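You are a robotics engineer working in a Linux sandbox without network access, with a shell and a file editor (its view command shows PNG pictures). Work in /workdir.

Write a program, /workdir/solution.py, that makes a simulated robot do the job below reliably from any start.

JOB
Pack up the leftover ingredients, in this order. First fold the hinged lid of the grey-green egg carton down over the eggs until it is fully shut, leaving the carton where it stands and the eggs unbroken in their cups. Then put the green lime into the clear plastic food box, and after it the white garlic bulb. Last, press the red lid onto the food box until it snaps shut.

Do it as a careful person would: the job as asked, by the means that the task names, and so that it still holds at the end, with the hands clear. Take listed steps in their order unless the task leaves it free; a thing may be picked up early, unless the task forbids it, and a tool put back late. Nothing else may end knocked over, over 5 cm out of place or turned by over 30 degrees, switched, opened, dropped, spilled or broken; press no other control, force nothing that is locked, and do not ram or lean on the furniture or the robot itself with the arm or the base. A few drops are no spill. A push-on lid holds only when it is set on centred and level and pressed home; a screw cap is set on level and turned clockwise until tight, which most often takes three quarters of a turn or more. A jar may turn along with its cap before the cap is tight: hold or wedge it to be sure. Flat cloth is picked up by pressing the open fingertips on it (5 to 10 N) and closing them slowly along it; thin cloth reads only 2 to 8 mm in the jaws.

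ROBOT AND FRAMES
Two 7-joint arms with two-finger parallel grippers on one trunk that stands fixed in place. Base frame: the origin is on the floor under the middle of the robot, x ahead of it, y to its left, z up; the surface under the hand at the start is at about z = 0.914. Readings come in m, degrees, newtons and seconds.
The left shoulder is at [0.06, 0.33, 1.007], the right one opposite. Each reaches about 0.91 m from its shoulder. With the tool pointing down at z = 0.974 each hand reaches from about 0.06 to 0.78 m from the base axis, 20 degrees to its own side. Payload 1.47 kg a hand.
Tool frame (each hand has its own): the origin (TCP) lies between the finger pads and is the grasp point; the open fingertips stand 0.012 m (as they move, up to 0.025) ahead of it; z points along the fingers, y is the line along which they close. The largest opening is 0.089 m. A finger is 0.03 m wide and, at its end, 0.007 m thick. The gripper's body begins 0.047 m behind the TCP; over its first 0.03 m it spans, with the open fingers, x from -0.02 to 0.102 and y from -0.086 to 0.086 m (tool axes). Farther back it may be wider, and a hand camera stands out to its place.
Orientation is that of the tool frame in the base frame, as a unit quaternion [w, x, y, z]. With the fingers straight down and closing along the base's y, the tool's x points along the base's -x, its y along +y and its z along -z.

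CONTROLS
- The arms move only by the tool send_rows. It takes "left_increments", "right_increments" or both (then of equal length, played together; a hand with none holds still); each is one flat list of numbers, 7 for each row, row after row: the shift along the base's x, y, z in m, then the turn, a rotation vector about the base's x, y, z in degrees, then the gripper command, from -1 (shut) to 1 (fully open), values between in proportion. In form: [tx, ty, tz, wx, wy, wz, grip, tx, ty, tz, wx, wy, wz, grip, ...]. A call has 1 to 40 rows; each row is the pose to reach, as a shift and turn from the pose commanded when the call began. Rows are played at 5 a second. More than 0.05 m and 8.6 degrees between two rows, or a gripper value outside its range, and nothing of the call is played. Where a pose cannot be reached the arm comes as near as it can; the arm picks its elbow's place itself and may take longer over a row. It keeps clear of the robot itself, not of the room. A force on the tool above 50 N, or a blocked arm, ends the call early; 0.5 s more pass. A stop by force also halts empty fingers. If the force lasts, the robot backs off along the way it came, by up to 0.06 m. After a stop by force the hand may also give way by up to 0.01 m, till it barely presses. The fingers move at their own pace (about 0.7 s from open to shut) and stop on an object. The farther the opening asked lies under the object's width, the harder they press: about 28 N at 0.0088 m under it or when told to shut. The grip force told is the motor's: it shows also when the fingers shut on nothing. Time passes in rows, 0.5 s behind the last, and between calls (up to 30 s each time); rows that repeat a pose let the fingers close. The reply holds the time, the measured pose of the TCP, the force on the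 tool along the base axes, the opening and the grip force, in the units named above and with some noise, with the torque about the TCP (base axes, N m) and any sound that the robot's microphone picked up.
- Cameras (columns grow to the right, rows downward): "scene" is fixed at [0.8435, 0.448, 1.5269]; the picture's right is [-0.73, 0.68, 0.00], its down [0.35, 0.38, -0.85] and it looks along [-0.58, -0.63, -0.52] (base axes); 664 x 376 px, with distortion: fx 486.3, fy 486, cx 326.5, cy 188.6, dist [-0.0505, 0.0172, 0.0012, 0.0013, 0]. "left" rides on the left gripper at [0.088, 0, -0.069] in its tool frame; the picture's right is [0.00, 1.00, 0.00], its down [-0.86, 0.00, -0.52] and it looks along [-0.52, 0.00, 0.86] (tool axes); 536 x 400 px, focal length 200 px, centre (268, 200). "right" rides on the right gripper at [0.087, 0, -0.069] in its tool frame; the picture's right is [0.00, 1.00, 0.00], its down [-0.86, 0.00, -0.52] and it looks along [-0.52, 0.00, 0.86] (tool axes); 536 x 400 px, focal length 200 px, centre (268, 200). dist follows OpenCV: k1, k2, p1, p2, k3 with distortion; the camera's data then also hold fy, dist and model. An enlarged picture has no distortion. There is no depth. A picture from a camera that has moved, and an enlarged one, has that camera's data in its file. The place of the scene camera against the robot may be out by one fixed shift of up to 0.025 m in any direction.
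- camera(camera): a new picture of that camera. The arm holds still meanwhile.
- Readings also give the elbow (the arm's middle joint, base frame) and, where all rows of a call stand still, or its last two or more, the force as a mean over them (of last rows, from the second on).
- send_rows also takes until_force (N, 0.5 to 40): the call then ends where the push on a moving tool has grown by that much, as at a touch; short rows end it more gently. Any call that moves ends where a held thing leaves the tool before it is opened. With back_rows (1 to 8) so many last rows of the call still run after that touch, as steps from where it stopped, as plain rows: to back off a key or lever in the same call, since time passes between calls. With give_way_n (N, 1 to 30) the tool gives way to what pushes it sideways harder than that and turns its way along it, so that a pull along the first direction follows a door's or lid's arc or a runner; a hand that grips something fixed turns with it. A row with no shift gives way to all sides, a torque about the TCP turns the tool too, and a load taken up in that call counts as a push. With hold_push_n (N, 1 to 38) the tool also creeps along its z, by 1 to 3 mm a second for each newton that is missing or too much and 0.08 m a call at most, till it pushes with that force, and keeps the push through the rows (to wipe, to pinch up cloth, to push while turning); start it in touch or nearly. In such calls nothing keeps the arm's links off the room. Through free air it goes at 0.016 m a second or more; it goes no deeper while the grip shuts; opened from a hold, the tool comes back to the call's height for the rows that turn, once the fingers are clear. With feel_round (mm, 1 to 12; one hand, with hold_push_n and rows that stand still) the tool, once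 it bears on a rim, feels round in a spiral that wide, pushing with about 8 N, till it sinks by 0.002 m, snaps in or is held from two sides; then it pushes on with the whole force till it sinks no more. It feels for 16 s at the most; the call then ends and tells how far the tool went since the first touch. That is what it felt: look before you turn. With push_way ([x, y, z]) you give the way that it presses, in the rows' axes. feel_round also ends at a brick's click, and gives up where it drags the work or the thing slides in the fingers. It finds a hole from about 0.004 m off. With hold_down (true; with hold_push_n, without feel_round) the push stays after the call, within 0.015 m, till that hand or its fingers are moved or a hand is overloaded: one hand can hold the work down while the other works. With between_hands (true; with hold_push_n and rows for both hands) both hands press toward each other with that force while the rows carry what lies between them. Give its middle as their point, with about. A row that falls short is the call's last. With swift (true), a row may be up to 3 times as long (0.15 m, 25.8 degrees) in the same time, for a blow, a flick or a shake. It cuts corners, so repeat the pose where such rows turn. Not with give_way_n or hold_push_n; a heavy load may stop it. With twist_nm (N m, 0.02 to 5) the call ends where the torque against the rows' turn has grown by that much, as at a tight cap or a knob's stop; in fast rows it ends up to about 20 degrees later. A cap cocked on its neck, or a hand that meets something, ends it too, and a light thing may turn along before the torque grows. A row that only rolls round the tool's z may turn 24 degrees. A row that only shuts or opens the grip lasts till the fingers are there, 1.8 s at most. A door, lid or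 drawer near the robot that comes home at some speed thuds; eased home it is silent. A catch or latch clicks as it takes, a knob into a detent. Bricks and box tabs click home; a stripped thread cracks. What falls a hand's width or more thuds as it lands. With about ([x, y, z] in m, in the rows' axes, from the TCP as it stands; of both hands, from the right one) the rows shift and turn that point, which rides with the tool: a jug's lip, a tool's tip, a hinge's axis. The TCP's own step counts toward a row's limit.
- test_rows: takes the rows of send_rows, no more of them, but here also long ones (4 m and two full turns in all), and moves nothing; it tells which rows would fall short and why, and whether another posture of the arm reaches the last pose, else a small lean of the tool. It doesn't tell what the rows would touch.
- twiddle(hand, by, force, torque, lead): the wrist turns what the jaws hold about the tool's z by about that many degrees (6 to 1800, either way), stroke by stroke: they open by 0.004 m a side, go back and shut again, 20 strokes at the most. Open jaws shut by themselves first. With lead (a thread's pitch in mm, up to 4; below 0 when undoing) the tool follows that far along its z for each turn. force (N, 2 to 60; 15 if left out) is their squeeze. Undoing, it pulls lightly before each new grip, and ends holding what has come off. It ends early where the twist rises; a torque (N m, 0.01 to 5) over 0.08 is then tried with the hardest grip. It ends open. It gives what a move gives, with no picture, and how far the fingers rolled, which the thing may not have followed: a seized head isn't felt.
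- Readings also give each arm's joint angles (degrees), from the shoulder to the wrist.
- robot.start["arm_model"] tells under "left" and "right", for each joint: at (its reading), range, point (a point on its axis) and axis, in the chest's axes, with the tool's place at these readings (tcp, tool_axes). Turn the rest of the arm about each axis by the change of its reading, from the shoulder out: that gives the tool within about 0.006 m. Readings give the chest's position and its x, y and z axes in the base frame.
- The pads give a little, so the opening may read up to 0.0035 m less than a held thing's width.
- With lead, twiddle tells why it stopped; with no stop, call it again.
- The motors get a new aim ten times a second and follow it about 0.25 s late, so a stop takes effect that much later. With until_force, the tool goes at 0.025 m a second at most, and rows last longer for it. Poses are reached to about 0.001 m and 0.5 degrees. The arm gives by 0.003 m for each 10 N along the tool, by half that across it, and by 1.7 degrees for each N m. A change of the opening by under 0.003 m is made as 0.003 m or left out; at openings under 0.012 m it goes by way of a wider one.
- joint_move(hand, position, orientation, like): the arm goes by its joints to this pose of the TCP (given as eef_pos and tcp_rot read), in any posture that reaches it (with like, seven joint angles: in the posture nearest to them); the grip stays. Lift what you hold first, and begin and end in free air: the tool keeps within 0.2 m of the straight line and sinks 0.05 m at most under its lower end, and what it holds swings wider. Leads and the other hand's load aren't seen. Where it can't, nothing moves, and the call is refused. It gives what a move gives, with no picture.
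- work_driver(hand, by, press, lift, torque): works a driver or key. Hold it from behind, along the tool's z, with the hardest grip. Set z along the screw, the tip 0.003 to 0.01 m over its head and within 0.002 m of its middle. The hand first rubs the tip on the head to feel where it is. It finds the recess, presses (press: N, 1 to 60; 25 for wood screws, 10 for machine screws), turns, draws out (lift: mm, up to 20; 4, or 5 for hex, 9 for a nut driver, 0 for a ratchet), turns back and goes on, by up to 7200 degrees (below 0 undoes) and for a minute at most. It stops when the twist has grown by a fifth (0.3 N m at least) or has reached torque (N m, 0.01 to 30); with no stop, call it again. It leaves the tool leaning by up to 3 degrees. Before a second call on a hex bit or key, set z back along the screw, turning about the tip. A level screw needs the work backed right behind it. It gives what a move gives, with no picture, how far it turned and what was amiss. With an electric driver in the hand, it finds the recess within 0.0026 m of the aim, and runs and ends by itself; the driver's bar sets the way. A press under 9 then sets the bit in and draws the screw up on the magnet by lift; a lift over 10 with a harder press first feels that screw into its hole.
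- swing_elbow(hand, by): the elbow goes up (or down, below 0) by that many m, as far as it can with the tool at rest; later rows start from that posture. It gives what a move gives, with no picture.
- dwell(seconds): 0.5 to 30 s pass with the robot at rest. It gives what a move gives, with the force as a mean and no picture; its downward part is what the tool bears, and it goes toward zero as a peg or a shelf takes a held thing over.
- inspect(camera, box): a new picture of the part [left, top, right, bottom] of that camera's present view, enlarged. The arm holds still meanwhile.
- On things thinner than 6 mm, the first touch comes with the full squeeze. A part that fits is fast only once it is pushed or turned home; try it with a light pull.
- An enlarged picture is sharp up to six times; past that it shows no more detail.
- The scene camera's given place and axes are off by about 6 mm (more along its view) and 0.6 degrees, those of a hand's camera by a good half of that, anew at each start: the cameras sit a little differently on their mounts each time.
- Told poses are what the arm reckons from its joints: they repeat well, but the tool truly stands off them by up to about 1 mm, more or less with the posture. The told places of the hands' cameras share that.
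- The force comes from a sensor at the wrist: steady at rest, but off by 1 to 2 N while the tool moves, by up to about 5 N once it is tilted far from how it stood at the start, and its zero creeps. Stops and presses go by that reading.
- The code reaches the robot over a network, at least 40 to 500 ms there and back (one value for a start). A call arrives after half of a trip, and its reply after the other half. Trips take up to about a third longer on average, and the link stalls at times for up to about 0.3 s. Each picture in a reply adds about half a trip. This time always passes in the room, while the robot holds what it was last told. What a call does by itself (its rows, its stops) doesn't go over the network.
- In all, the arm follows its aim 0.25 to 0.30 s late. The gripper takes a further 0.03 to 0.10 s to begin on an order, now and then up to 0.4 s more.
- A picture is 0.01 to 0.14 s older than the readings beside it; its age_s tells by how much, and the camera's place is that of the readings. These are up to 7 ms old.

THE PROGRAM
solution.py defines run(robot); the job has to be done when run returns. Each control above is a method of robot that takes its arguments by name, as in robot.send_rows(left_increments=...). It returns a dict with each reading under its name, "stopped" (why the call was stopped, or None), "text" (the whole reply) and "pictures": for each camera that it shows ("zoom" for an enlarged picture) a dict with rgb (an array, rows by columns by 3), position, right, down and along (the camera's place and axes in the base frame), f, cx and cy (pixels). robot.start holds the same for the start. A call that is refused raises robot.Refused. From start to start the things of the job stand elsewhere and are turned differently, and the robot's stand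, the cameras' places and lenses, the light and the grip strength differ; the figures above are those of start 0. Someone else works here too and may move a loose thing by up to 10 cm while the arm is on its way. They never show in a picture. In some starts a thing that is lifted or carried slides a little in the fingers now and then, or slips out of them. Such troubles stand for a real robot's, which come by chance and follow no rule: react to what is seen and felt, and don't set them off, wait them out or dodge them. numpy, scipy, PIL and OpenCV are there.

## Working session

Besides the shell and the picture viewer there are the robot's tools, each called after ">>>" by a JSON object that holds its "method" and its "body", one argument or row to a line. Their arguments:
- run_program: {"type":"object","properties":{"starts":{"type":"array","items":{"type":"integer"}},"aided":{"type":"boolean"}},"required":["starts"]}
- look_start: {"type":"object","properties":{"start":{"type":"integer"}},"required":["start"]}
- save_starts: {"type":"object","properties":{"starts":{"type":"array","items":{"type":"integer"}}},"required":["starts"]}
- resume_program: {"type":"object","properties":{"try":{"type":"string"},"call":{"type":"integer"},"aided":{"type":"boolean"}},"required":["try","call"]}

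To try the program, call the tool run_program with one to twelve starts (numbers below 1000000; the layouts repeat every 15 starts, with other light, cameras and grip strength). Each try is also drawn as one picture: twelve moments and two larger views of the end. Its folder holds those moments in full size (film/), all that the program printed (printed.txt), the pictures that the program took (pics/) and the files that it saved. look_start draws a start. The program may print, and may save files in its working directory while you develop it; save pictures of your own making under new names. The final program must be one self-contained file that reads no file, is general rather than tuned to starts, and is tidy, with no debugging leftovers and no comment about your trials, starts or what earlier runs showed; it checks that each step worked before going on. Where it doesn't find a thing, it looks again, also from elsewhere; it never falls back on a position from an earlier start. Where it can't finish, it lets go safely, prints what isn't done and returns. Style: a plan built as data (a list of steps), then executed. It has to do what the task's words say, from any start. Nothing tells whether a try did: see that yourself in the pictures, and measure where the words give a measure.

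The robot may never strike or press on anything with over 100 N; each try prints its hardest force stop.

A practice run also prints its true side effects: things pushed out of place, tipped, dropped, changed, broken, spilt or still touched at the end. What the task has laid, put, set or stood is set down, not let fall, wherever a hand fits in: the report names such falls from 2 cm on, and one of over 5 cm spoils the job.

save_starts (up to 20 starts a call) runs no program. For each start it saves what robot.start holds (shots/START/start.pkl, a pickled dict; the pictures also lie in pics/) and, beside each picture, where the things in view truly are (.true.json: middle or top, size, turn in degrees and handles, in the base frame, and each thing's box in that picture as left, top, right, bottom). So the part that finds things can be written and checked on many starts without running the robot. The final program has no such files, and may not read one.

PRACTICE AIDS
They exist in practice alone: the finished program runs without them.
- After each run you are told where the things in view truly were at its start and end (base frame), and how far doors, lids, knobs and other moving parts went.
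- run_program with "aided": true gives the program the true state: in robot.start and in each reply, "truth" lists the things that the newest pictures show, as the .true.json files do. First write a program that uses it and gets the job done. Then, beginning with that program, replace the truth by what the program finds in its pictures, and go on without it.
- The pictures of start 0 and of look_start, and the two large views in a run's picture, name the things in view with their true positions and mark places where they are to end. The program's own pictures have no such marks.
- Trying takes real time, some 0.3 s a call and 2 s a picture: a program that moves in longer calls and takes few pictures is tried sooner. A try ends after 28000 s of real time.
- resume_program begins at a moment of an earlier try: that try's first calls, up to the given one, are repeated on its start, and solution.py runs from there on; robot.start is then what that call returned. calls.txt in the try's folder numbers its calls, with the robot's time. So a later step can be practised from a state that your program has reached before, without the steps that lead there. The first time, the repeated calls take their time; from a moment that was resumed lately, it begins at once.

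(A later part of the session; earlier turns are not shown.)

>>> {"method": "run_program", "body": {
  "starts": [17,19,20,22,25,26,27,28],
  "aided": true
}}

```text
start 17: the program ran to its end; ended at 145 s after 79 calls; force stops 0; side effects: none; picture: runs/014_start17/film.png
truly, at the start (base frame, m): egg box lid middle [0.543, 0.18, 1.007], turned to 75.0 degrees (shut 0.0, open 150.0); lime middle [0.476, -0.021, 0.937], turned -4.0 degrees; food box middle [0.61, -0.132, 0.944], turned 8.0 degrees; garlic bulb middle [0.48, -0.306, 0.94], turned -16.0 degrees; egg middle [0.455, 0.18, 0.947], turned 180.0 degrees; egg middle [0.455, 0.23, 0.947], turned 180.0 degrees; egg middle [0.505, 0.18, 0.947], turned 180.0 degrees; egg box middle [0.48, 0.18, 0.931], turned -90.0 degrees; egg middle [0.505, 0.23, 0.947], turned 180.0 degrees; lid middle [0.37, -0.068, 0.922], turned -90.0 degrees
truly, at the end (base frame, m): egg box lid middle [0.48, 0.18, 0.973], turned to -0.0 degrees (shut 0.0, open 150.0); lime middle [0.565, -0.132, 0.942], turned 104.0 degrees; food box middle [0.612, -0.126, 0.944], turned 8.0 degrees; garlic bulb middle [0.646, -0.121, 0.944], turned 80.0 degrees; lid middle [0.612, -0.126, 0.973], turned -172.0 degrees; burner cap middle [0.87, -0.198, 0.929], turned -90.0 degrees; egg box middle [0.48, 0.18, 0.931], turned -90.0 degrees; wok side grate middle [1.007, -0.197, 0.927], turned -90.0 degrees; oval serving platter middle [0.932, 0.114, 0.996], turned -97.0 degrees; big wooden board middle [0.958, 0.099, 0.96], turned -90.0 degrees
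truly, parts that move: egg box lid turns from 0 (shut) to 150 (open) degrees: 75 at the start, -0 to 75 on the way, -0 at the end

start 19: the program ran to its end; ended at 150 s after 82 calls; force stops 0; side effects: none; picture: runs/014_start19/film.png
truly, at the start (base frame, m): egg box lid middle [0.493, 0.18, 1.007], turned to 75.0 degrees (shut 0.0, open 150.0); lime middle [0.559, -0.238, 0.937], turned 152.0 degrees; food box middle [0.532, 0.002, 0.944], turned 178.0 degrees; garlic bulb middle [0.505, -0.377, 0.94], turned 62.0 degrees; lid middle [0.357, -0.1, 0.922], turned -90.0 degrees; egg middle [0.405, 0.18, 0.947], turned 180.0 degrees; egg middle [0.405, 0.231, 0.947], turned 180.0 degrees; egg middle [0.455, 0.18, 0.947], turned 180.0 degrees; egg box middle [0.43, 0.18, 0.931], turned -90.0 degrees; egg middle [0.455, 0.231, 0.947], turned 180.0 degrees
truly, at the end (base frame, m): egg box lid middle [0.43, 0.18, 0.973], turned to -0.0 degrees (shut 0.0, open 150.0); lime middle [0.488, 0.037, 0.941], turned -89.0 degrees; food box middle [0.53, 0.039, 0.944], turned -178.0 degrees; garlic bulb middle [0.562, 0.039, 0.944], turned 156.0 degrees; lid middle [0.53, -0.027, 0.955], turned -180.0 degrees; egg box middle [0.43, 0.18, 0.931], turned -90.0 degrees; burner cap middle [0.82, -0.198, 0.929], turned -90.0 degrees; big wooden board middle [0.907, 0.099, 0.96], turned -90.0 degrees
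truly, parts that move: egg box lid turns from 0 (shut) to 150 (open) degrees: 75 at the start, -0 to 75 on the way, -0 at the end

start 20: the program ran to its end; ended at 152 s after 80 calls; force stops 0; side effects: none; picture: runs/014_start20/film.png
truly, at the start (base frame, m): egg box lid middle [0.543, 0.18, 1.007], turned to 75.0 degrees (shut 0.0, open 150.0); lime middle [0.579, -0.311, 0.937], turned -87.0 degrees; food box middle [0.61, -0.065, 0.944], turned -84.0 degrees; garlic bulb middle [0.398, -0.222, 0.94], turned 97.0 degrees; lid middle [0.37, -0.064, 0.922], turned -90.0 degrees; egg middle [0.455, 0.18, 0.947], turned 180.0 degrees; egg middle [0.455, 0.231, 0.947], turned 180.0 degrees; egg middle [0.505, 0.18, 0.947], turned 180.0 degrees; egg box middle [0.48, 0.18, 0.931], turned -90.0 degrees; egg middle [0.505, 0.231, 0.947], turned 180.0 degrees
truly, at the end (base frame, m): egg box lid middle [0.48, 0.18, 0.973], turned to -0.0 degrees (shut 0.0, open 150.0); food box middle [0.617, -0.063, 0.944], turned -83.0 degrees; lid middle [0.617, -0.063, 0.973], turned -83.0 degrees; egg box middle [0.48, 0.18, 0.931], turned -90.0 degrees; burner cap middle [0.87, -0.198, 0.929], turned -90.0 degrees; big wooden board middle [0.957, 0.099, 0.96], turned -90.0 degrees
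truly, parts that move: egg box lid turns from 0 (shut) to 150 (open) degrees: 75 at the start, -0 to 75 on the way, -0 at the end

start 22: the program ran to its end; ended at 166 s after 82 calls; force stops 0; side effects: none; picture: runs/014_start22/film.png
truly, at the start (base frame, m): egg box lid middle [0.543, 0.23, 1.007], turned to 75.0 degrees (shut 0.0, open 150.0); lime middle [0.404, -0.388, 0.937], turned -118.0 degrees; food box middle [0.62, -0.135, 0.944], turned 29.0 degrees; garlic bulb middle [0.551, -0.341, 0.94], turned -153.0 degrees; lid middle [0.37, -0.196, 0.922], turned -90.0 degrees; egg middle [0.455, 0.23, 0.947], turned 180.0 degrees; egg middle [0.505, 0.23, 0.947], turned 180.0 degrees; egg middle [0.455, 0.28, 0.947], turned 180.0 degrees; egg box middle [0.48, 0.23, 0.931], turned -90.0 degrees; egg middle [0.505, 0.28, 0.947], turned 180.0 degrees
truly, at the end (base frame, m): egg box lid middle [0.48, 0.23, 0.973], turned to -0.0 degrees (shut 0.0, open 150.0); food box middle [0.623, -0.141, 0.944], turned 32.0 degrees; lid middle [0.623, -0.142, 0.975], turned -148.0 degrees; burner cap middle [0.87, -0.148, 0.929], turned -90.0 degrees; egg box middle [0.48, 0.23, 0.931], turned -90.0 degrees; wok side grate middle [1.007, -0.147, 0.927], turned -90.0 degrees; oval serving platter middle [0.932, 0.164, 0.996], turned -97.0 degrees
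truly, parts that move: egg box lid turns from 0 (shut) to 150 (open) degrees: 75 at the start, -0 to 75 on the way, -0 at the end

start 25: the program ran to its end; ended at 175 s after 80 calls; force stops 0; side effects: none; picture: runs/014_start25/film.png
truly, at the start (base frame, m): egg box lid middle [0.543, 0.23, 1.007], turned to 75.0 degrees (shut 0.0, open 150.0); lime middle [0.45, -0.232, 0.937], turned 35.0 degrees; food box middle [0.6, -0.102, 0.944], turned 168.0 degrees; garlic bulb middle [0.658, -0.304, 0.94], turned -35.0 degrees; egg middle [0.455, 0.23, 0.947], turned 180.0 degrees; egg middle [0.455, 0.28, 0.947], turned 180.0 degrees; egg middle [0.505, 0.23, 0.947], turned 180.0 degrees; egg box middle [0.48, 0.23, 0.931], turned -90.0 degrees; egg middle [0.505, 0.28, 0.947], turned 180.0 degrees; lid middle [0.315, -0.05, 0.922], turned -90.0 degrees
truly, at the end (base frame, m): egg box lid middle [0.48, 0.23, 0.973], turned to -0.0 degrees (shut 0.0, open 150.0); food box middle [0.601, -0.101, 0.944], turned 168.0 degrees; lid middle [0.601, -0.101, 0.973], turned 168.0 degrees; burner cap middle [0.87, -0.148, 0.929], turned -90.0 degrees; egg box middle [0.48, 0.23, 0.931], turned -90.0 degrees; wok side grate middle [1.007, -0.147, 0.927], turned -90.0 degrees
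truly, parts that move: egg box lid turns from 0 (shut) to 150 (open) degrees: 75 at the start, -0 to 75 on the way, -0 at the end

start 26: the program ran to its end; ended at 143 s after 79 calls; force stops 0; side effects: none; picture: runs/014_start26/film.png
truly, at the start (base frame, m): egg box lid middle [0.493, 0.23, 1.007], turned to 75.0 degrees (shut 0.0, open 150.0); lime middle [0.564, -0.374, 0.937], turned 148.0 degrees; food box middle [0.548, -0.133, 0.944], turned 156.0 degrees; garlic bulb middle [0.546, -0.277, 0.94], turned -11.0 degrees; egg middle [0.405, 0.23, 0.947], turned 180.0 degrees; egg middle [0.455, 0.23, 0.947], turned 180.0 degrees; egg box middle [0.43, 0.23, 0.931], turned -90.0 degrees; egg middle [0.405, 0.281, 0.947], turned 180.0 degrees; egg middle [0.455, 0.281, 0.947], turned 180.0 degrees; lid middle [0.32, -0.152, 0.922], turned -90.0 degrees
truly, at the end (base frame, m): egg box lid middle [0.43, 0.23, 0.973], turned to -0.0 degrees (shut 0.0, open 150.0); food box middle [0.551, -0.129, 0.944], turned 156.0 degrees; lid middle [0.551, -0.129, 0.973], turned 156.0 degrees; burner cap middle [0.82, -0.148, 0.929], turned -90.0 degrees; egg box middle [0.43, 0.23, 0.931], turned -90.0 degrees; wok side grate middle [0.958, -0.147, 0.927], turned -90.0 degrees
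truly, parts that move: egg box lid turns from 0 (shut) to 150 (open) degrees: 75 at the start, -0 to 75 on the way, -0 at the end

start 27: the program ran to its end; ended at 160 s after 81 calls; force stops 0; side effects: none; picture: runs/014_start27/film.png
truly, at the start (base frame, m): egg box lid middle [0.593, 0.18, 1.007], turned to 75.0 degrees (shut 0.0, open 150.0); lime middle [0.659, -0.251, 0.937], turned -20.0 degrees; food box middle [0.594, -0.068, 0.944], turned -19.0 degrees; garlic bulb middle [0.683, -0.39, 0.94], turned 25.0 degrees; lid middle [0.42, -0.225, 0.922], turned -90.0 degrees; egg middle [0.505, 0.18, 0.947], turned 180.0 degrees; egg middle [0.505, 0.23, 0.947], turned 180.0 degrees; egg middle [0.555, 0.18, 0.947], turned 180.0 degrees; egg box middle [0.53, 0.18, 0.931], turned -90.0 degrees; egg middle [0.555, 0.23, 0.947], turned 180.0 degrees
truly, at the end (base frame, m): egg box lid middle [0.53, 0.18, 0.973], turned to -0.0 degrees (shut 0.0, open 150.0); food box middle [0.6, -0.065, 0.944], turned -19.0 degrees; lid middle [0.6, -0.065, 0.973], turned 161.0 degrees; egg box middle [0.53, 0.18, 0.931], turned -90.0 degrees; burner cap middle [0.92, -0.198, 0.929], turned -90.0 degrees
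truly, parts that move: egg box lid turns from 0 (shut) to 150 (open) degrees: 75 at the start, -0 to 75 on the way, -0 at the end

start 28: the program crashed; ended at 124 s after 59 calls; force stops 0; side effects: none; picture: runs/014_start28/film.png
truly, at the start (base frame, m): egg box lid middle [0.543, 0.13, 1.007], turned to 75.0 degrees (shut 0.0, open 150.0); lime middle [0.608, -0.281, 0.937], turned 97.0 degrees; food box middle [0.527, -0.141, 0.944], turned -114.0 degrees; garlic bulb middle [0.63, -0.455, 0.94], turned 118.0 degrees; egg middle [0.455, 0.13, 0.947], turned 180.0 degrees; egg middle [0.505, 0.13, 0.947], turned 180.0 degrees; egg middle [0.455, 0.181, 0.947], turned 180.0 degrees; egg box middle [0.48, 0.13, 0.931], turned -90.0 degrees; egg middle [0.505, 0.181, 0.947], turned 180.0 degrees; lid middle [0.37, -0.293, 0.922], turned -90.0 degrees
truly, at the end (base frame, m): egg box lid middle [0.48, 0.13, 0.973], turned to -0.0 degrees (shut 0.0, open 150.0); lime middle [0.51, -0.18, 0.941], turned 155.0 degrees; food box middle [0.528, -0.139, 0.944], turned -115.0 degrees; garlic bulb middle [0.543, -0.112, 0.944], turned 86.0 degrees; lid middle [0.391, -0.287, 0.922], turned -82.0 degrees; egg box middle [0.48, 0.13, 0.931], turned -90.0 degrees
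truly, parts that move: egg box lid turns from 0 (shut) to 150 (open) degrees: 75 at the start, -0 to 75 on the way, -0 at the end
Traceback (most recent call last):
  File "solution.py", line 307, in run
    s.carton(); s.survey(); s.fruit('lime',0.926,0.035); s.fruit('garlic bulb',0.924,0.031); s.lid()
                                                                                             ~~~~~^^
  File "solution.py", line 282, in lid
    A.go(g.raised(0.09),pace=0.012); s.shot(A,'lid held'); print(' lifted',A.pose.to_tool(s.c('lid')).round(4),s.T['lid']['tilt'])
    ~~~~^^^^^^^^^^^^^^^^^^^^^^^^^^^
  File "solution.py", line 168, in go
    raise Setback(f"the {self.name} hand did not get through: {stopped or 'it fell short'}")
<run_path>.Setback: the right hand did not get through: stopped in row 6 (right hand): the held thing left the tool; the commanded pose is now the measured one
```

```bash
cd /workdir; for d in runs/014*; do echo $d; grep 'MOVED\|grasp [lg]\|held\|seat\|^ press [0-9]\|after\|^    \| end' $d/log.txt | cut -c1-100 | grep -v 'press.*\] $' | tr '\n' ';' | sed 's/  */ /g; s/None//g' | cut -c1-640; echo; done
```

```text
runs/014_start17
 grasp lime  0.0445 lean 0.0 [ 0.0003 -0.0004 0.0117]; held [0.0004 0.0001 0.0114] 0.0445; grasp garlic bulb  0.0579 lean 0.0 [0.0001 0.0005 0.0069]; held [-0. 0.0008 0.0079] 0.0579; held [-0.0011 -0.0434 0.0299] 0.012 3 lean 3.0; seat  True dz -0.0097 lid e 0 n 0 z 0.975 dyaw 0 tilt 0 | box [0.611, -0.126] 8.0; press 20  -0.0027 [-4.8, -2.2, 18.9] heard: snap; after 0.0052; end lid e 0 n 0 z 0.973 dyaw 0 tilt 0 | box [0.612, -0.126] 8.0 lime e -47 n 1 z 0.942 dyaw -84 til;

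runs/014_start19
 grasp lime  0.0449 lean 0.0 [-0. 0.0003 0.0124]; held [-0.0019 0.0011 0.013 ] 0.0446; grasp garlic bulb  0.0551 lean 0.0 [0.0002 0. 0.0059]; held [-0.0005 -0.0001 0.0068] 0.0548; held [ 0.0019 -0.0419 0.0354] 0.0112 5 lean 5.0; 111.1 right [0.5311, -0.0603, 1.0167] [-1.5, 6.4, 25.8, 105.6, 17.4, 60.9, 18.7] 1.2931 ['sto; seat stopped in row 2 (right hand): the held thing left the tool; the commanded pose is now the mea; after -0.0081; end lid e 2 n 66 z 0.955 dyaw -2 tilt 46 | box [0.53, 0.039] -178.0 lime e 42 n 1 z 0.941 dyaw 89 t;

runs/014_start20
 grasp lime  0.0443 lean 0.0 [0. 0.0002 0.0111]; held [-0.0007 -0.0003 0.0116] 0.0433; grasp garlic bulb  0.0561 lean 0.0 [ 0.0008 -0.0004 0.0071]; held [0. 0. 0.0098] 0.0552; held [0.0003 0.0424 0.0299] 0.012 12 lean 12.0; seat  True dz -0.0086 lid e 0 n 1 z 0.975 dyaw 0 tilt 0 | box [0.616, -0.063] -83.0; press 20  -0.0016 [-4.4, -1.7, 20.2] heard: snap; after 0.0042; end lid e 0 n 0 z 0.973 dyaw 0 tilt 0 | box [0.617, -0.063] -83.0 lime e 43 n 6 z 0.942 dyaw -89 ti;

runs/014_start22
 grasp lime  0.0448 lean 0.0 [-0.0002 -0. 0.0122]; held [-0.0004 0.0005 0.0121] 0.0448; grasp garlic bulb  0.056 lean 0.0 [0.0005 0.0003 0.007 ]; held [-0.0004 0.0009 0.008 ] 0.056; held [-0.0008 0.0429 0.0297] 0.012 4 lean 4.0; seat  True dz -0.0036 lid e 2 n 2 z 0.982 dyaw -2 tilt 3 | box [0.623, -0.142] 31.0; after 0.0037; end lid e -1 n -1 z 0.975 dyaw 0 tilt 0 | box [0.623, -0.141] 32.0 lime e -47 n -1 z 0.941 dyaw -85;

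runs/014_start25
 grasp lime  0.0447 lean 0.0 [-0.0006 0.0013 0.0124]; held [-0.0013 0.0003 0.0127] 0.0447; grasp garlic bulb  0.0571 lean 0.0 [-0.0004 0.0016 0.0066]; held [-0.001 0.0023 0.0068] 0.0571; held [ 0.0002 -0.0424 0.0345] 0.0119 5 lean 6.0; seat  True dz -0.0060 lid e -0 n 1 z 0.975 dyaw -1 tilt 0 | box [0.602, -0.099] 168.0; press 28  -0.0019 [-7.0, -2.7, 27.8] heard: snap; after -0.0013; end lid e 0 n 0 z 0.973 dyaw 0 tilt 0 | box [0.601, -0.101] 168.0 lime e 46 n 3 z 0.941 dyaw -82 ti;

runs/014_start26
 grasp lime  0.0435 lean 0.0 [ 0.0001 -0.0001 0.0115]; held [ 0.0005 -0.0007 0.0114] 0.0435; grasp garlic bulb  0.0544 lean 0.0 [ 0.0004 -0.0006 0.0067]; held [-0.001 -0.001 0.0071] 0.0541; held [-0.0007 -0.0425 0.0306] 0.0122 0 lean 0.0; seat  True dz -0.0081 lid e 0 n 0 z 0.975 dyaw 0 tilt 0 | box [0.551, -0.129] 156.0; press 20  -0.0012 [-4.8, -2.3, 19.5] heard: snap; after 0.0055; end lid e 0 n 0 z 0.973 dyaw 0 tilt 0 | box [0.551, -0.129] 156.0 lime e 46 n 1 z 0.941 dyaw -89 ti;

runs/014_start27
 grasp lime  0.0419 lean 0.0 [0.0002 0.0009 0.014 ]; held [-0.0002 0.0002 0.0132] 0.0419; grasp garlic bulb  0.0563 lean 0.0 [-0.0001 0.0001 0.0067]; held [-0.0002 -0.0009 0.0073] 0.0563; held [-0. -0.0426 0.0301] 0.012 9 lean 9.0; seat  True dz -0.0082 lid e 0 n 0 z 0.975 dyaw 0 tilt 0 | box [0.6, -0.065] -19.0; press 28  -0.0013 [-5.9, -3.9, 27.4] heard: snap; after -0.0005; end lid e 0 n 0 z 0.973 dyaw 0 tilt 0 | box [0.6, -0.065] -19.0 lime e -47 n -0 z 0.941 dyaw -84 ti;

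runs/014_start28
 grasp lime  0.0448 lean 0.0 [0.0001 0.0002 0.0117]; held [ 0.0006 -0. 0.0112] 0.0448; grasp garlic bulb  0.056 lean 0.0 [ 0.0004 -0.0004 0.0062]; held [-0.0008 -0.0009 0.0057] 0.0557; 123.6 right [0.3282, -0.293, 1.0166] [18.9, -42.4, -8.3, 144.1, -5.6, 78.0, -76.1] 1.2579 ['s;
```

```bash
cd /workdir && ls && cat dev/p_motion.py
```

```text
dev
pics
runs
shots
solution.py
start0
"""Shut the egg carton, pack the lime and the garlic into the food box and snap its lid on.

The left hand folds the carton shut; the right hand does the rest. Things are found by fitting
their outlines to pictures of the hand cameras, and every contact is made by feel.
"""
from dataclasses import dataclass

import cv2
import numpy as np
from scipy.ndimage import map_coordinates
from scipy.optimize import least_squares
from scipy.spatial.transform import Rotation

UP = np.array([0.0, 0.0, 1.0])
COUNTER_Z = 0.914


class Setback(Exception):
    """An attempt went wrong in a way that a fresh look and another attempt may put right."""


# ---------------------------------------------------------------- geometry

def wrap(angle, period=360.0):
    return (angle + period / 2) % period - period / 2


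def heading(yaw):
    return np.array([np.cos(np.radians(yaw)), np.sin(np.radians(yaw)), 0.0])


def bearing(vector):
    return np.degrees(np.arctan2(vector[1], vector[0]))


def turn(axis, degrees):
    return Rotation.from_rotvec(np.asarray(axis) * degrees, degrees=True)


def at_height(point, z):
    return np.array([point[0], point[1], z])


def pointing_down(yaw):
    """Fingers down; the camera looks toward heading(yaw), the jaws close across that."""
    return turn(UP, yaw) * Rotation.from_quat([0, 1, 0, 0])


def yaw_and_lean(rot):
    """Split a tool orientation so that rot = lean * pointing_down(yaw); lean is a rotation vector."""
    axis = np.cross(-UP, rot.apply(UP))
    sine = np.linalg.norm(axis)
    lean = axis * np.arctan2(sine, -rot.apply(UP)[2]) / max(sine, 1e-9)
    return bearing((Rotation.from_rotvec(-lean) * rot).apply([-1, 0, 0])), lean


@dataclass
class Pose:
    pos: np.ndarray
    rot: Rotation

    @staticmethod
    def putting(tool_point, place, rot):
        """The pose with this orientation that brings a point of the tool frame to a place."""
        return Pose(np.asarray(place) - rot.apply(tool_point), rot)

    def raised(self, height):
        return Pose(self.pos + height * UP, self.rot)

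    def to_tool(self, point):
        return self.rot.inv().apply(np.asarray(point) - self.pos)

    def to_base(self, tool_point):
        return self.pos + self.rot.apply(tool_point)


# ---------------------------------------------------------------- arms

FULL_GAP = 0.089
CAMERA_IN_TOOL = np.array([0.087, 0.0, -0.069])
WRIST_BEHIND_TCP, WRIST_OFFSET, WRIST_REACH = 0.247, 0.076, 0.625


def fingertip(gap):
    """The point between the fingertips in the tool frame; they swing forward as they close."""
    return np.array([0.0, 0.0, np.sqrt(0.055 ** 2 - (gap / 2 - 0.009) ** 2) - 0.030])


class Arm:
    def __init__(self, robot, name):
        self.robot, self.name = robot, name
        self.side = 1 if name == "left" else -1
        self.shoulder = np.array(robot.start["chest position"]) + robot.start["arm_model"][name]["point"][0]
        self.reply = robot.start
        self.opening = FULL_GAP
        self.heard = ""

    @property
    def pose(self):
        w, x, y, z = self.reply[f"{self.name}_tcp_rot"]
        return Pose(np.array(self.reply[f"{self.name}_eef_pos"]), Rotation.from_quat([x, y, z, w]))

    @property
    def gap(self):
        return self.reply[f"{self.name}_finger_gap"]

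    def to_wrist(self, pose):
        return pose.to_base([0, 0, -WRIST_BEHIND_TCP]) - self.shoulder

    def twist(self, pose):
        """How far the last joint stands from the middle of its range at a pose, with the elbow up."""
        return wrap(yaw_and_lean(pose.rot)[0] - bearing(self.to_wrist(pose)) - 180)

    def stretch(self, pose):
        """Distance from the shoulder to the wrist joint at a pose."""
        x, y, z = pose.rot.inv().apply(self.to_wrist(pose))
        return np.hypot(np.hypot(x, y) - WRIST_OFFSET, z)

    def within_reach(self, tool_point, place, rot, headroom=0.0):
        """Like Pose.putting, but leaning back about the place as far as the arm's length demands."""
        across = heading(bearing(np.asarray(place) - self.shoulder) - 90)
        for lean in range(0, 50):
            pose = Pose.putting(tool_point, place, turn(across, lean) * rot)
            if self.stretch(pose.raised(headroom)) <= WRIST_REACH:
                return pose
        raise Setback("the place is out of reach")

    def easiest(self, poses):
        return min(poses, key=lambda pose: abs(self.twist(pose)))

    def _between(self, start, twist, goal, pace):
        """Poses from start to goal, turning the way round that keeps the last joint in its range."""
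        (yaw, lean), (goal_yaw, goal_lean) = yaw_and_lean(start.rot), yaw_and_lean(goal.rot)
        rough = self.twist(goal) - twist + wrap(bearing(self.to_wrist(goal)) - bearing(self.to_wrist(start)))
        sweep = rough + wrap(goal_yaw - yaw - rough)
        angle = np.hypot(sweep, np.degrees(np.linalg.norm(goal_lean - lean)))
        count = max(1, int(np.ceil(max(np.linalg.norm(goal.pos - start.pos) / pace, angle / 7.5))))
        return [Pose(start.pos + s * (goal.pos - start.pos),
                     Rotation.from_rotvec(lean + s * (goal_lean - lean)) * pointing_down(yaw + s * sweep))
                for s in np.arange(1, count + 1) / count]

    def move(self, *goals, pace=0.04, opening=None, **options):
        """Go through the goals at `pace` metres a row. Returns why the arm stopped early, or None."""
        if opening is not None:
            self.opening = opening
        grip = float(np.clip(2 * self.opening / FULL_GAP - 1, -1, 1))
        last, twist, poses = self.pose, self.side * self.reply[f"{self.name}_joint angles"][6], []
        for goal in goals:
            poses += self._between(last, twist, goal, pace)
            last, twist = goal, self.twist(goal)
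        for part in np.array_split(np.arange(len(poses)), -(-len(poses) // 40)):
            here = self.pose
            rows = [[*(poses[i].pos - here.pos), *(poses[i].rot * here.rot.inv()).as_rotvec(degrees=True), grip]
                    for i in part]
            self.reply = self.robot.send_rows(**{f"{self.name}_increments": np.ravel(rows).tolist()}, **options)
            self.heard += "".join(line for line in self.reply["text"].splitlines() if line.startswith("heard"))
            if self.reply["stopped"]:
                return self.reply["stopped"]
        return None

    def go(self, *goals, **options):
        """A move that must not meet anything and must arrive."""
        stopped = self.move(*goals, **options)
        for _ in range(3):
            if not stopped and np.linalg.norm(self.pose.pos - goals[-1].pos) > 0.002:
                stopped = self.move(goals[-1], **options)
        if stopped or np.linalg.norm(self.pose.pos - goals[-1].pos) > 0.006:
            raise Setback(f"the {self.name} hand did not get through: {stopped or 'it fell short'}")

    def feel_down(self, depth, force, pace=0.001):
        """Sink by up to `depth`; tell whether the tool met something."""
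        return self.move(self.pose.raised(-depth), pace=pace, until_force=force) is not None

    def set_jaws(self, opening):
        self.move(self.pose, opening=opening)

    def travel(self, goal, clear_z, pace=0.04, **options):
        """Rise to `clear_z` at least, cross over, and come down on the goal from above."""
        here = self.pose
        ways = [here.raised(clear_z - here.pos[2])] if here.pos[2] < clear_z - 0.002 else []
        if goal.pos[2] < clear_z - 0.002:
            ways.append(goal.raised(clear_z - goal.pos[2]))
        self.go(*ways, goal, pace=pace, **options)

    def viewpoint(self, target, height, yaw):
        """A pose whose camera sees the target from that height, well clear of the fingers."""
        in_tool = CAMERA_IN_TOOL + height * np.array([-0.3, 0.0, 1.0])
        return self.within_reach(in_tool, target, pointing_down(yaw))

    def outward(self, target):
        """The yaw at which the last joint is in the middle of its range over the target."""
        return bearing(np.asarray(target) - self.shoulder) + 180
```

```bash
cd /workdir && cat dev/a1.py && ls runs dev
```

```text
# ---- aided prototype
import pickle
LOG=open('log.txt','w')
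def print(*a): LOG.write(' '.join(map(str,a))+'\n'); LOG.flush()
class Proto:
    def __init__(s, robot):
        s.robot=robot; s.L=Arm(robot,'left'); s.R=Arm(robot,'right'); s.T={}; s.shots=[]; s.note(robot.start)
        for nm in ('send_rows','camera','inspect'):
            def wrapf(f,nm=nm):
                def g(**k):
                    r=f(**k); s.note(r)
                    if nm=='send_rows':
                        h='left' if 'left_increments' in k else 'right'
                        ex=[l[:150] for l in r['text'].split('\n') if not l.startswith(('left','right','chest','clock')) and 'changed by as much' not in l]
                        j=r[h+'_joint angles']
                        if (ex and 'heard' not in ex[0]) or abs(j[2])>70 or abs(j[6])>140 or r[h+'_elbow'][2]<1.1: print('      ',r['clock'],h,r[h+'_eef_pos'],j,r[h+'_elbow'][2],ex)
                    return r
                return g
            setattr(robot,nm,wrapf(getattr(robot,nm)))
    def note(s,r):
        eggs=[t['centre'] for t in r.get('truth',[]) if t['name']=='egg']
        if eggs: s.eggs=eggs
        for t in r.get('truth',[]): s.T[t['name']]=t
    def c(s,n): return np.array(s.T[n]['centre'])
    def shot(s,arm,tag,zoom=None):
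        r=s.robot.camera(camera=arm.name) if zoom is None else s.robot.inspect(camera=arm.name,box=zoom)
        p=dict(list(r['pictures'].values())[0]); p['rgb']=cv2.imencode('.png',p['rgb'])[1]
        s.shots.append(dict(tag=tag,pic=p,truth=dict(s.T),pos=arm.pose.pos,quat=arm.pose.rot.as_quat(),gap=arm.gap))
    def rel(s,n):
        b=s.T['food box']; d=s.c(n)-s.c('food box'); t=s.T[n]
        return '%s e %.0f n %.0f z %.3f dyaw %.0f tilt %s | box %s %s'%(n,1e3*d@heading(b['yaw']),1e3*d@heading(b['yaw']+90),s.c(n)[2],wrap(t['yaw']-b['yaw'],180),t['tilt'],b['centre'][:2],b['yaw'])
    def carton(s):
        A=s.L; piv=np.array(s.T['egg box lid']['pivot']); c=at_height(piv-[0.053,0,0],0.97)
        A.travel(A.viewpoint(c,0.30,A.outward(c)-110),1.15); s.shot(A,'carton')
        A.travel(A.viewpoint(c,0.25,A.outward(c)-20),1.15); s.shot(A,'carton')
        def P(a,u,n):
            a=np.radians(a); return A.within_reach(fingertip(0),piv+u*np.array([-np.cos(a),0,np.sin(a)])+n*np.array([np.sin(a),0,np.cos(a)]),pointing_down(180))
        p=P(85,0.085,0.056); top=A.within_reach(fingertip(0),at_height(p.to_base(fingertip(0)),1.10),pointing_down(180))
        A.go(top,opening=0); A.go(p,pace=0.01,until_force=4)
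        r=A.move(*[P(a,0.085,0.05) for a in range(75,9,-3)],until_force=8); print(' arc',r,s.T['egg box lid']['now'],A.heard)
        A.go(P(8,0.085,0.04)); t=A.feel_down(0.025,4); print(' press',t,A.pose.to_base(fingertip(0)),s.T['egg box lid']['now'],A.heard)
        A.travel(A.viewpoint(c,0.25,A.outward(c)-20),1.1,opening=FULL_GAP); s.shot(A,'shut')
        A.go(Pose(np.array([0.3,0.42,1.2]),pointing_down(200)))
    def survey(s):
        A=s.R
        for t,dy in [([0.46,-0.12,0.914],125),([0.50,-0.33,0.914],90)]:
            t=np.array(t); A.travel(A.viewpoint(t,0.42,A.outward(t)+dy),1.15); s.shot(A,'survey')
        t=s.c('lid')
        for h,dy in [(0.26,90),(0.17,0),(0.2,-90)]:
            A.travel(A.viewpoint(t,h,A.outward(t)+dy),1.02); s.shot(A,'lid')
    def boxlook(s,tag):
        A=s.R; b=s.T['food box']; X=at_height(b['centre'],0.975)
        A.travel(A.easiest([A.viewpoint(X,0.19,b['yaw']+k) for k in (90,-90)]),1.05,pace=0.03); s.shot(A,tag)
    def fruit(s,name,tipz,out):
        A=s.R; c=s.c(name); yaw=s.T[name]['yaw'] if name=='lime' else A.outward(c)+(90 if name=='x' else 0)
        if name!='lime':
            obs=[s.c('food box'),s.c('lid')]; o=min(obs,key=lambda o:np.linalg.norm(o-c)); yaw=bearing(o-c) if np.linalg.norm(o-c)<0.16 else 0
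        A.travel(A.easiest([A.viewpoint(c,0.20,yaw+k) for k in (0,180)]),1.05,opening=0.072); s.shot(A,name)
        for k in range(3):
            c=s.c(name)
            if name=='lime': yaw=s.T[name]['yaw']
            tp=fingertip(0.05)-[0,0,c[2]-tipz]
            g=A.easiest([A.within_reach(tp,c,pointing_down(yaw+k),0.09) for k in (0,180)])
            A.travel(g.raised(0.055),1.03); s.shot(A,name+' near')
            if np.linalg.norm(s.c(name)-c)<0.003: break
            print(' MOVED',c,s.c(name))
        r=A.move(g,pace=0.006,until_force=3); A.set_jaws(0); print(' grasp',name,r,A.gap,'lean',np.degrees(np.linalg.norm(yaw_and_lean(g.rot)[1])).round(),A.pose.to_tool(s.c(name)).round(4))
        A.go(g.raised(0.09),pace=0.015)
        s.boxlook('box with '+name)
        held=A.pose.to_tool(s.c(name)); print(' held',held.round(4),A.gap)
        b=s.T['food box']; X=s.c('food box'); e=heading(b['yaw'])
        if name=='lime': e=e if e@(X-A.shoulder)<0 else -e
        else: e=e if e@(s.c('lime')-X)<0 else -e
        spot=at_height(X+e*out,c[2]+0.004); tilt=turn(np.cross(e,UP),10)
        g=A.easiest([A.within_reach(held,spot,tilt*pointing_down(bearing(e)+k),0.08) for k in (90,-90)])
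        A.travel(g.raised(0.075),0,pace=0.03)
        r=A.move(g.raised(0.008),pace=0.005,until_force=3); t=A.feel_down(0.016,2); print(' set',r,t,'dz %.4f'%(A.pose.pos[2]-g.pos[2]),s.rel(name))
        A.set_jaws(A.gap+0.008); print(' open',s.rel(name))
        A.go(g.raised(0.075),pace=0.008); print(' up',s.rel(name), s.rel('lime'))
    def lid(s):
        A=s.R; s.boxlook('box full')
        b=s.T['food box']; X=at_height(b['centre'],0.975); n=heading(b['yaw']+90); n=n if n@(X-A.shoulder)>0 else -n
        sg=min((1,-1),key=lambda sg:abs(A.twist(Pose(X,pointing_down(bearing(n)-90*sg)))))
        c=s.c('lid'); yaw=s.T['lid']['yaw']
        A.travel(A.easiest([A.viewpoint(c,0.18,yaw+k) for k in (0,180)]),1.05,opening=0.03); s.shot(A,'lid before')
        c=s.c('lid'); yaw=s.T['lid']['yaw']
        g=A.easiest([Pose.putting([0,sg*0.042,0.0296],c,pointing_down(yaw+k)) for k in (0,180)])
        A.travel(g.raised(0.01),1.02); s.shot(A,'lid near'); t=A.feel_down(0.013,2); A.set_jaws(0); print(' lid grasp',t,A.pose.pos-g.pos,A.gap)
        A.go(g.raised(0.09),pace=0.012); s.shot(A,'lid held'); print(' lifted',A.pose.to_tool(s.c('lid')).round(4),s.T['lid']['tilt'])
        R0=pointing_down(bearing(n)-90*sg)
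        A.travel(A.within_reach(np.array([-0.01,-0.07*sg,0.13]),X,R0),1.04,pace=0.03); s.shot(A,'box with lid')
        o=A.pose.to_tool(s.c('lid')); print(' held',o.round(4),A.gap,s.T['lid']['tilt'],'lean',np.degrees(np.linalg.norm(yaw_and_lean(A.pose.rot)[1])).round())
        b=s.T['food box']; X=at_height(b['centre'],0.975); n2=heading(b['yaw']+90); n=n2 if n2@n>0 else -n2; R0=pointing_down(bearing(n)-90*sg)
        O=np.array([o[0],-0.0034*sg,0.0381])
        P=lambda th,sn,dz: Pose.putting(O,X+(sn-0.045)*n+dz*UP,turn(np.cross(n,UP),th)*R0)
        print(' stretch',A.stretch(P(0,0.004,0)).round(3),A.stretch(P(20,0,0.03)).round(3))
        A.go(P(20,-0.007,0.035),P(20,-0.007,0.008),pace=0.02)
        r=A.move(P(20,-0.007,-0.005),pace=0.002,until_force=3)
        A.move(P(20,0.003,-0.005),pace=0.001); A.move(*[P(t,0.004-t/20*0.001,-0.004-t/20*0.001) for t in np.linspace(20,0,13)[1:]])
        t=A.feel_down(0.01,3); print(' seat',r,t,'dz %.4f'%(A.pose.pos[2]-P(0,0,0).pos[2]),s.rel('lid'))
        A.set_jaws(0.024); A.go(A.pose.raised(0.03),pace=0.008); print(' released',s.rel('lid'))
        X=s.c('lid'); A.travel(A.easiest([A.viewpoint(X,0.19,b['yaw']+k) for k in (90,-90)]),1.03); s.shot(A,'lid on')
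        g=A.easiest([A.within_reach(fingertip(0),at_height(X,0.979),pointing_down(b['yaw']+k),0.02) for k in (90,-90)])
        A.go(g.raised(0.015),opening=0); A.heard=''
        A.feel_down(0.022,3)
        for f in (12,20,28,38):
            r=A.move(*[A.pose]*14,hold_push_n=f); print(' press',f,r,'%.4f'%(A.pose.pos[2]-g.pos[2]),A.reply['right_wrist_force'],A.heard)
            if 'snap' in A.heard: break
        A.move(g.raised(0.02),pace=0.005); print(' after','%.4f'%(A.pose.pos[2]-g.pos[2]))
        A.go(g.raised(0.02)); A.go(A.easiest([A.viewpoint(X,0.19,b['yaw']+k) for k in (90,-90)])); s.shot(A,'lid on'); print(' end',s.rel('lid'),s.rel('lime'),s.rel('garlic bulb'))
def run(robot):
    s=Proto(robot)
    try:
        s.carton(); s.survey(); s.fruit('lime',0.926,0.035); s.fruit('garlic bulb',0.924,0.031); s.lid()
    finally:
        pickle.dump(s.shots,open('shots.pkl','wb'))
dev:
a1.py
base.py
e1.py
e2.py
e3.py
e4.py
e5.py
e6.py
e7.py
e8.py
lidlib.py
m_left.png
m_right.png
m_scene.png
mont.py
p_motion.py
tr.py
v.png

runs:
002_start9
003_start0
004_start0
005_start0
006_start0
007_start0
008_start0
009_start0
010_start0
011_start0
012_start0
013_start1
013_start14
013_start3
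013_start6
013_start8
013_start9
014_start17
014_start19
014_start20
014_start22
014_start25
014_start26
014_start27
014_start28
```

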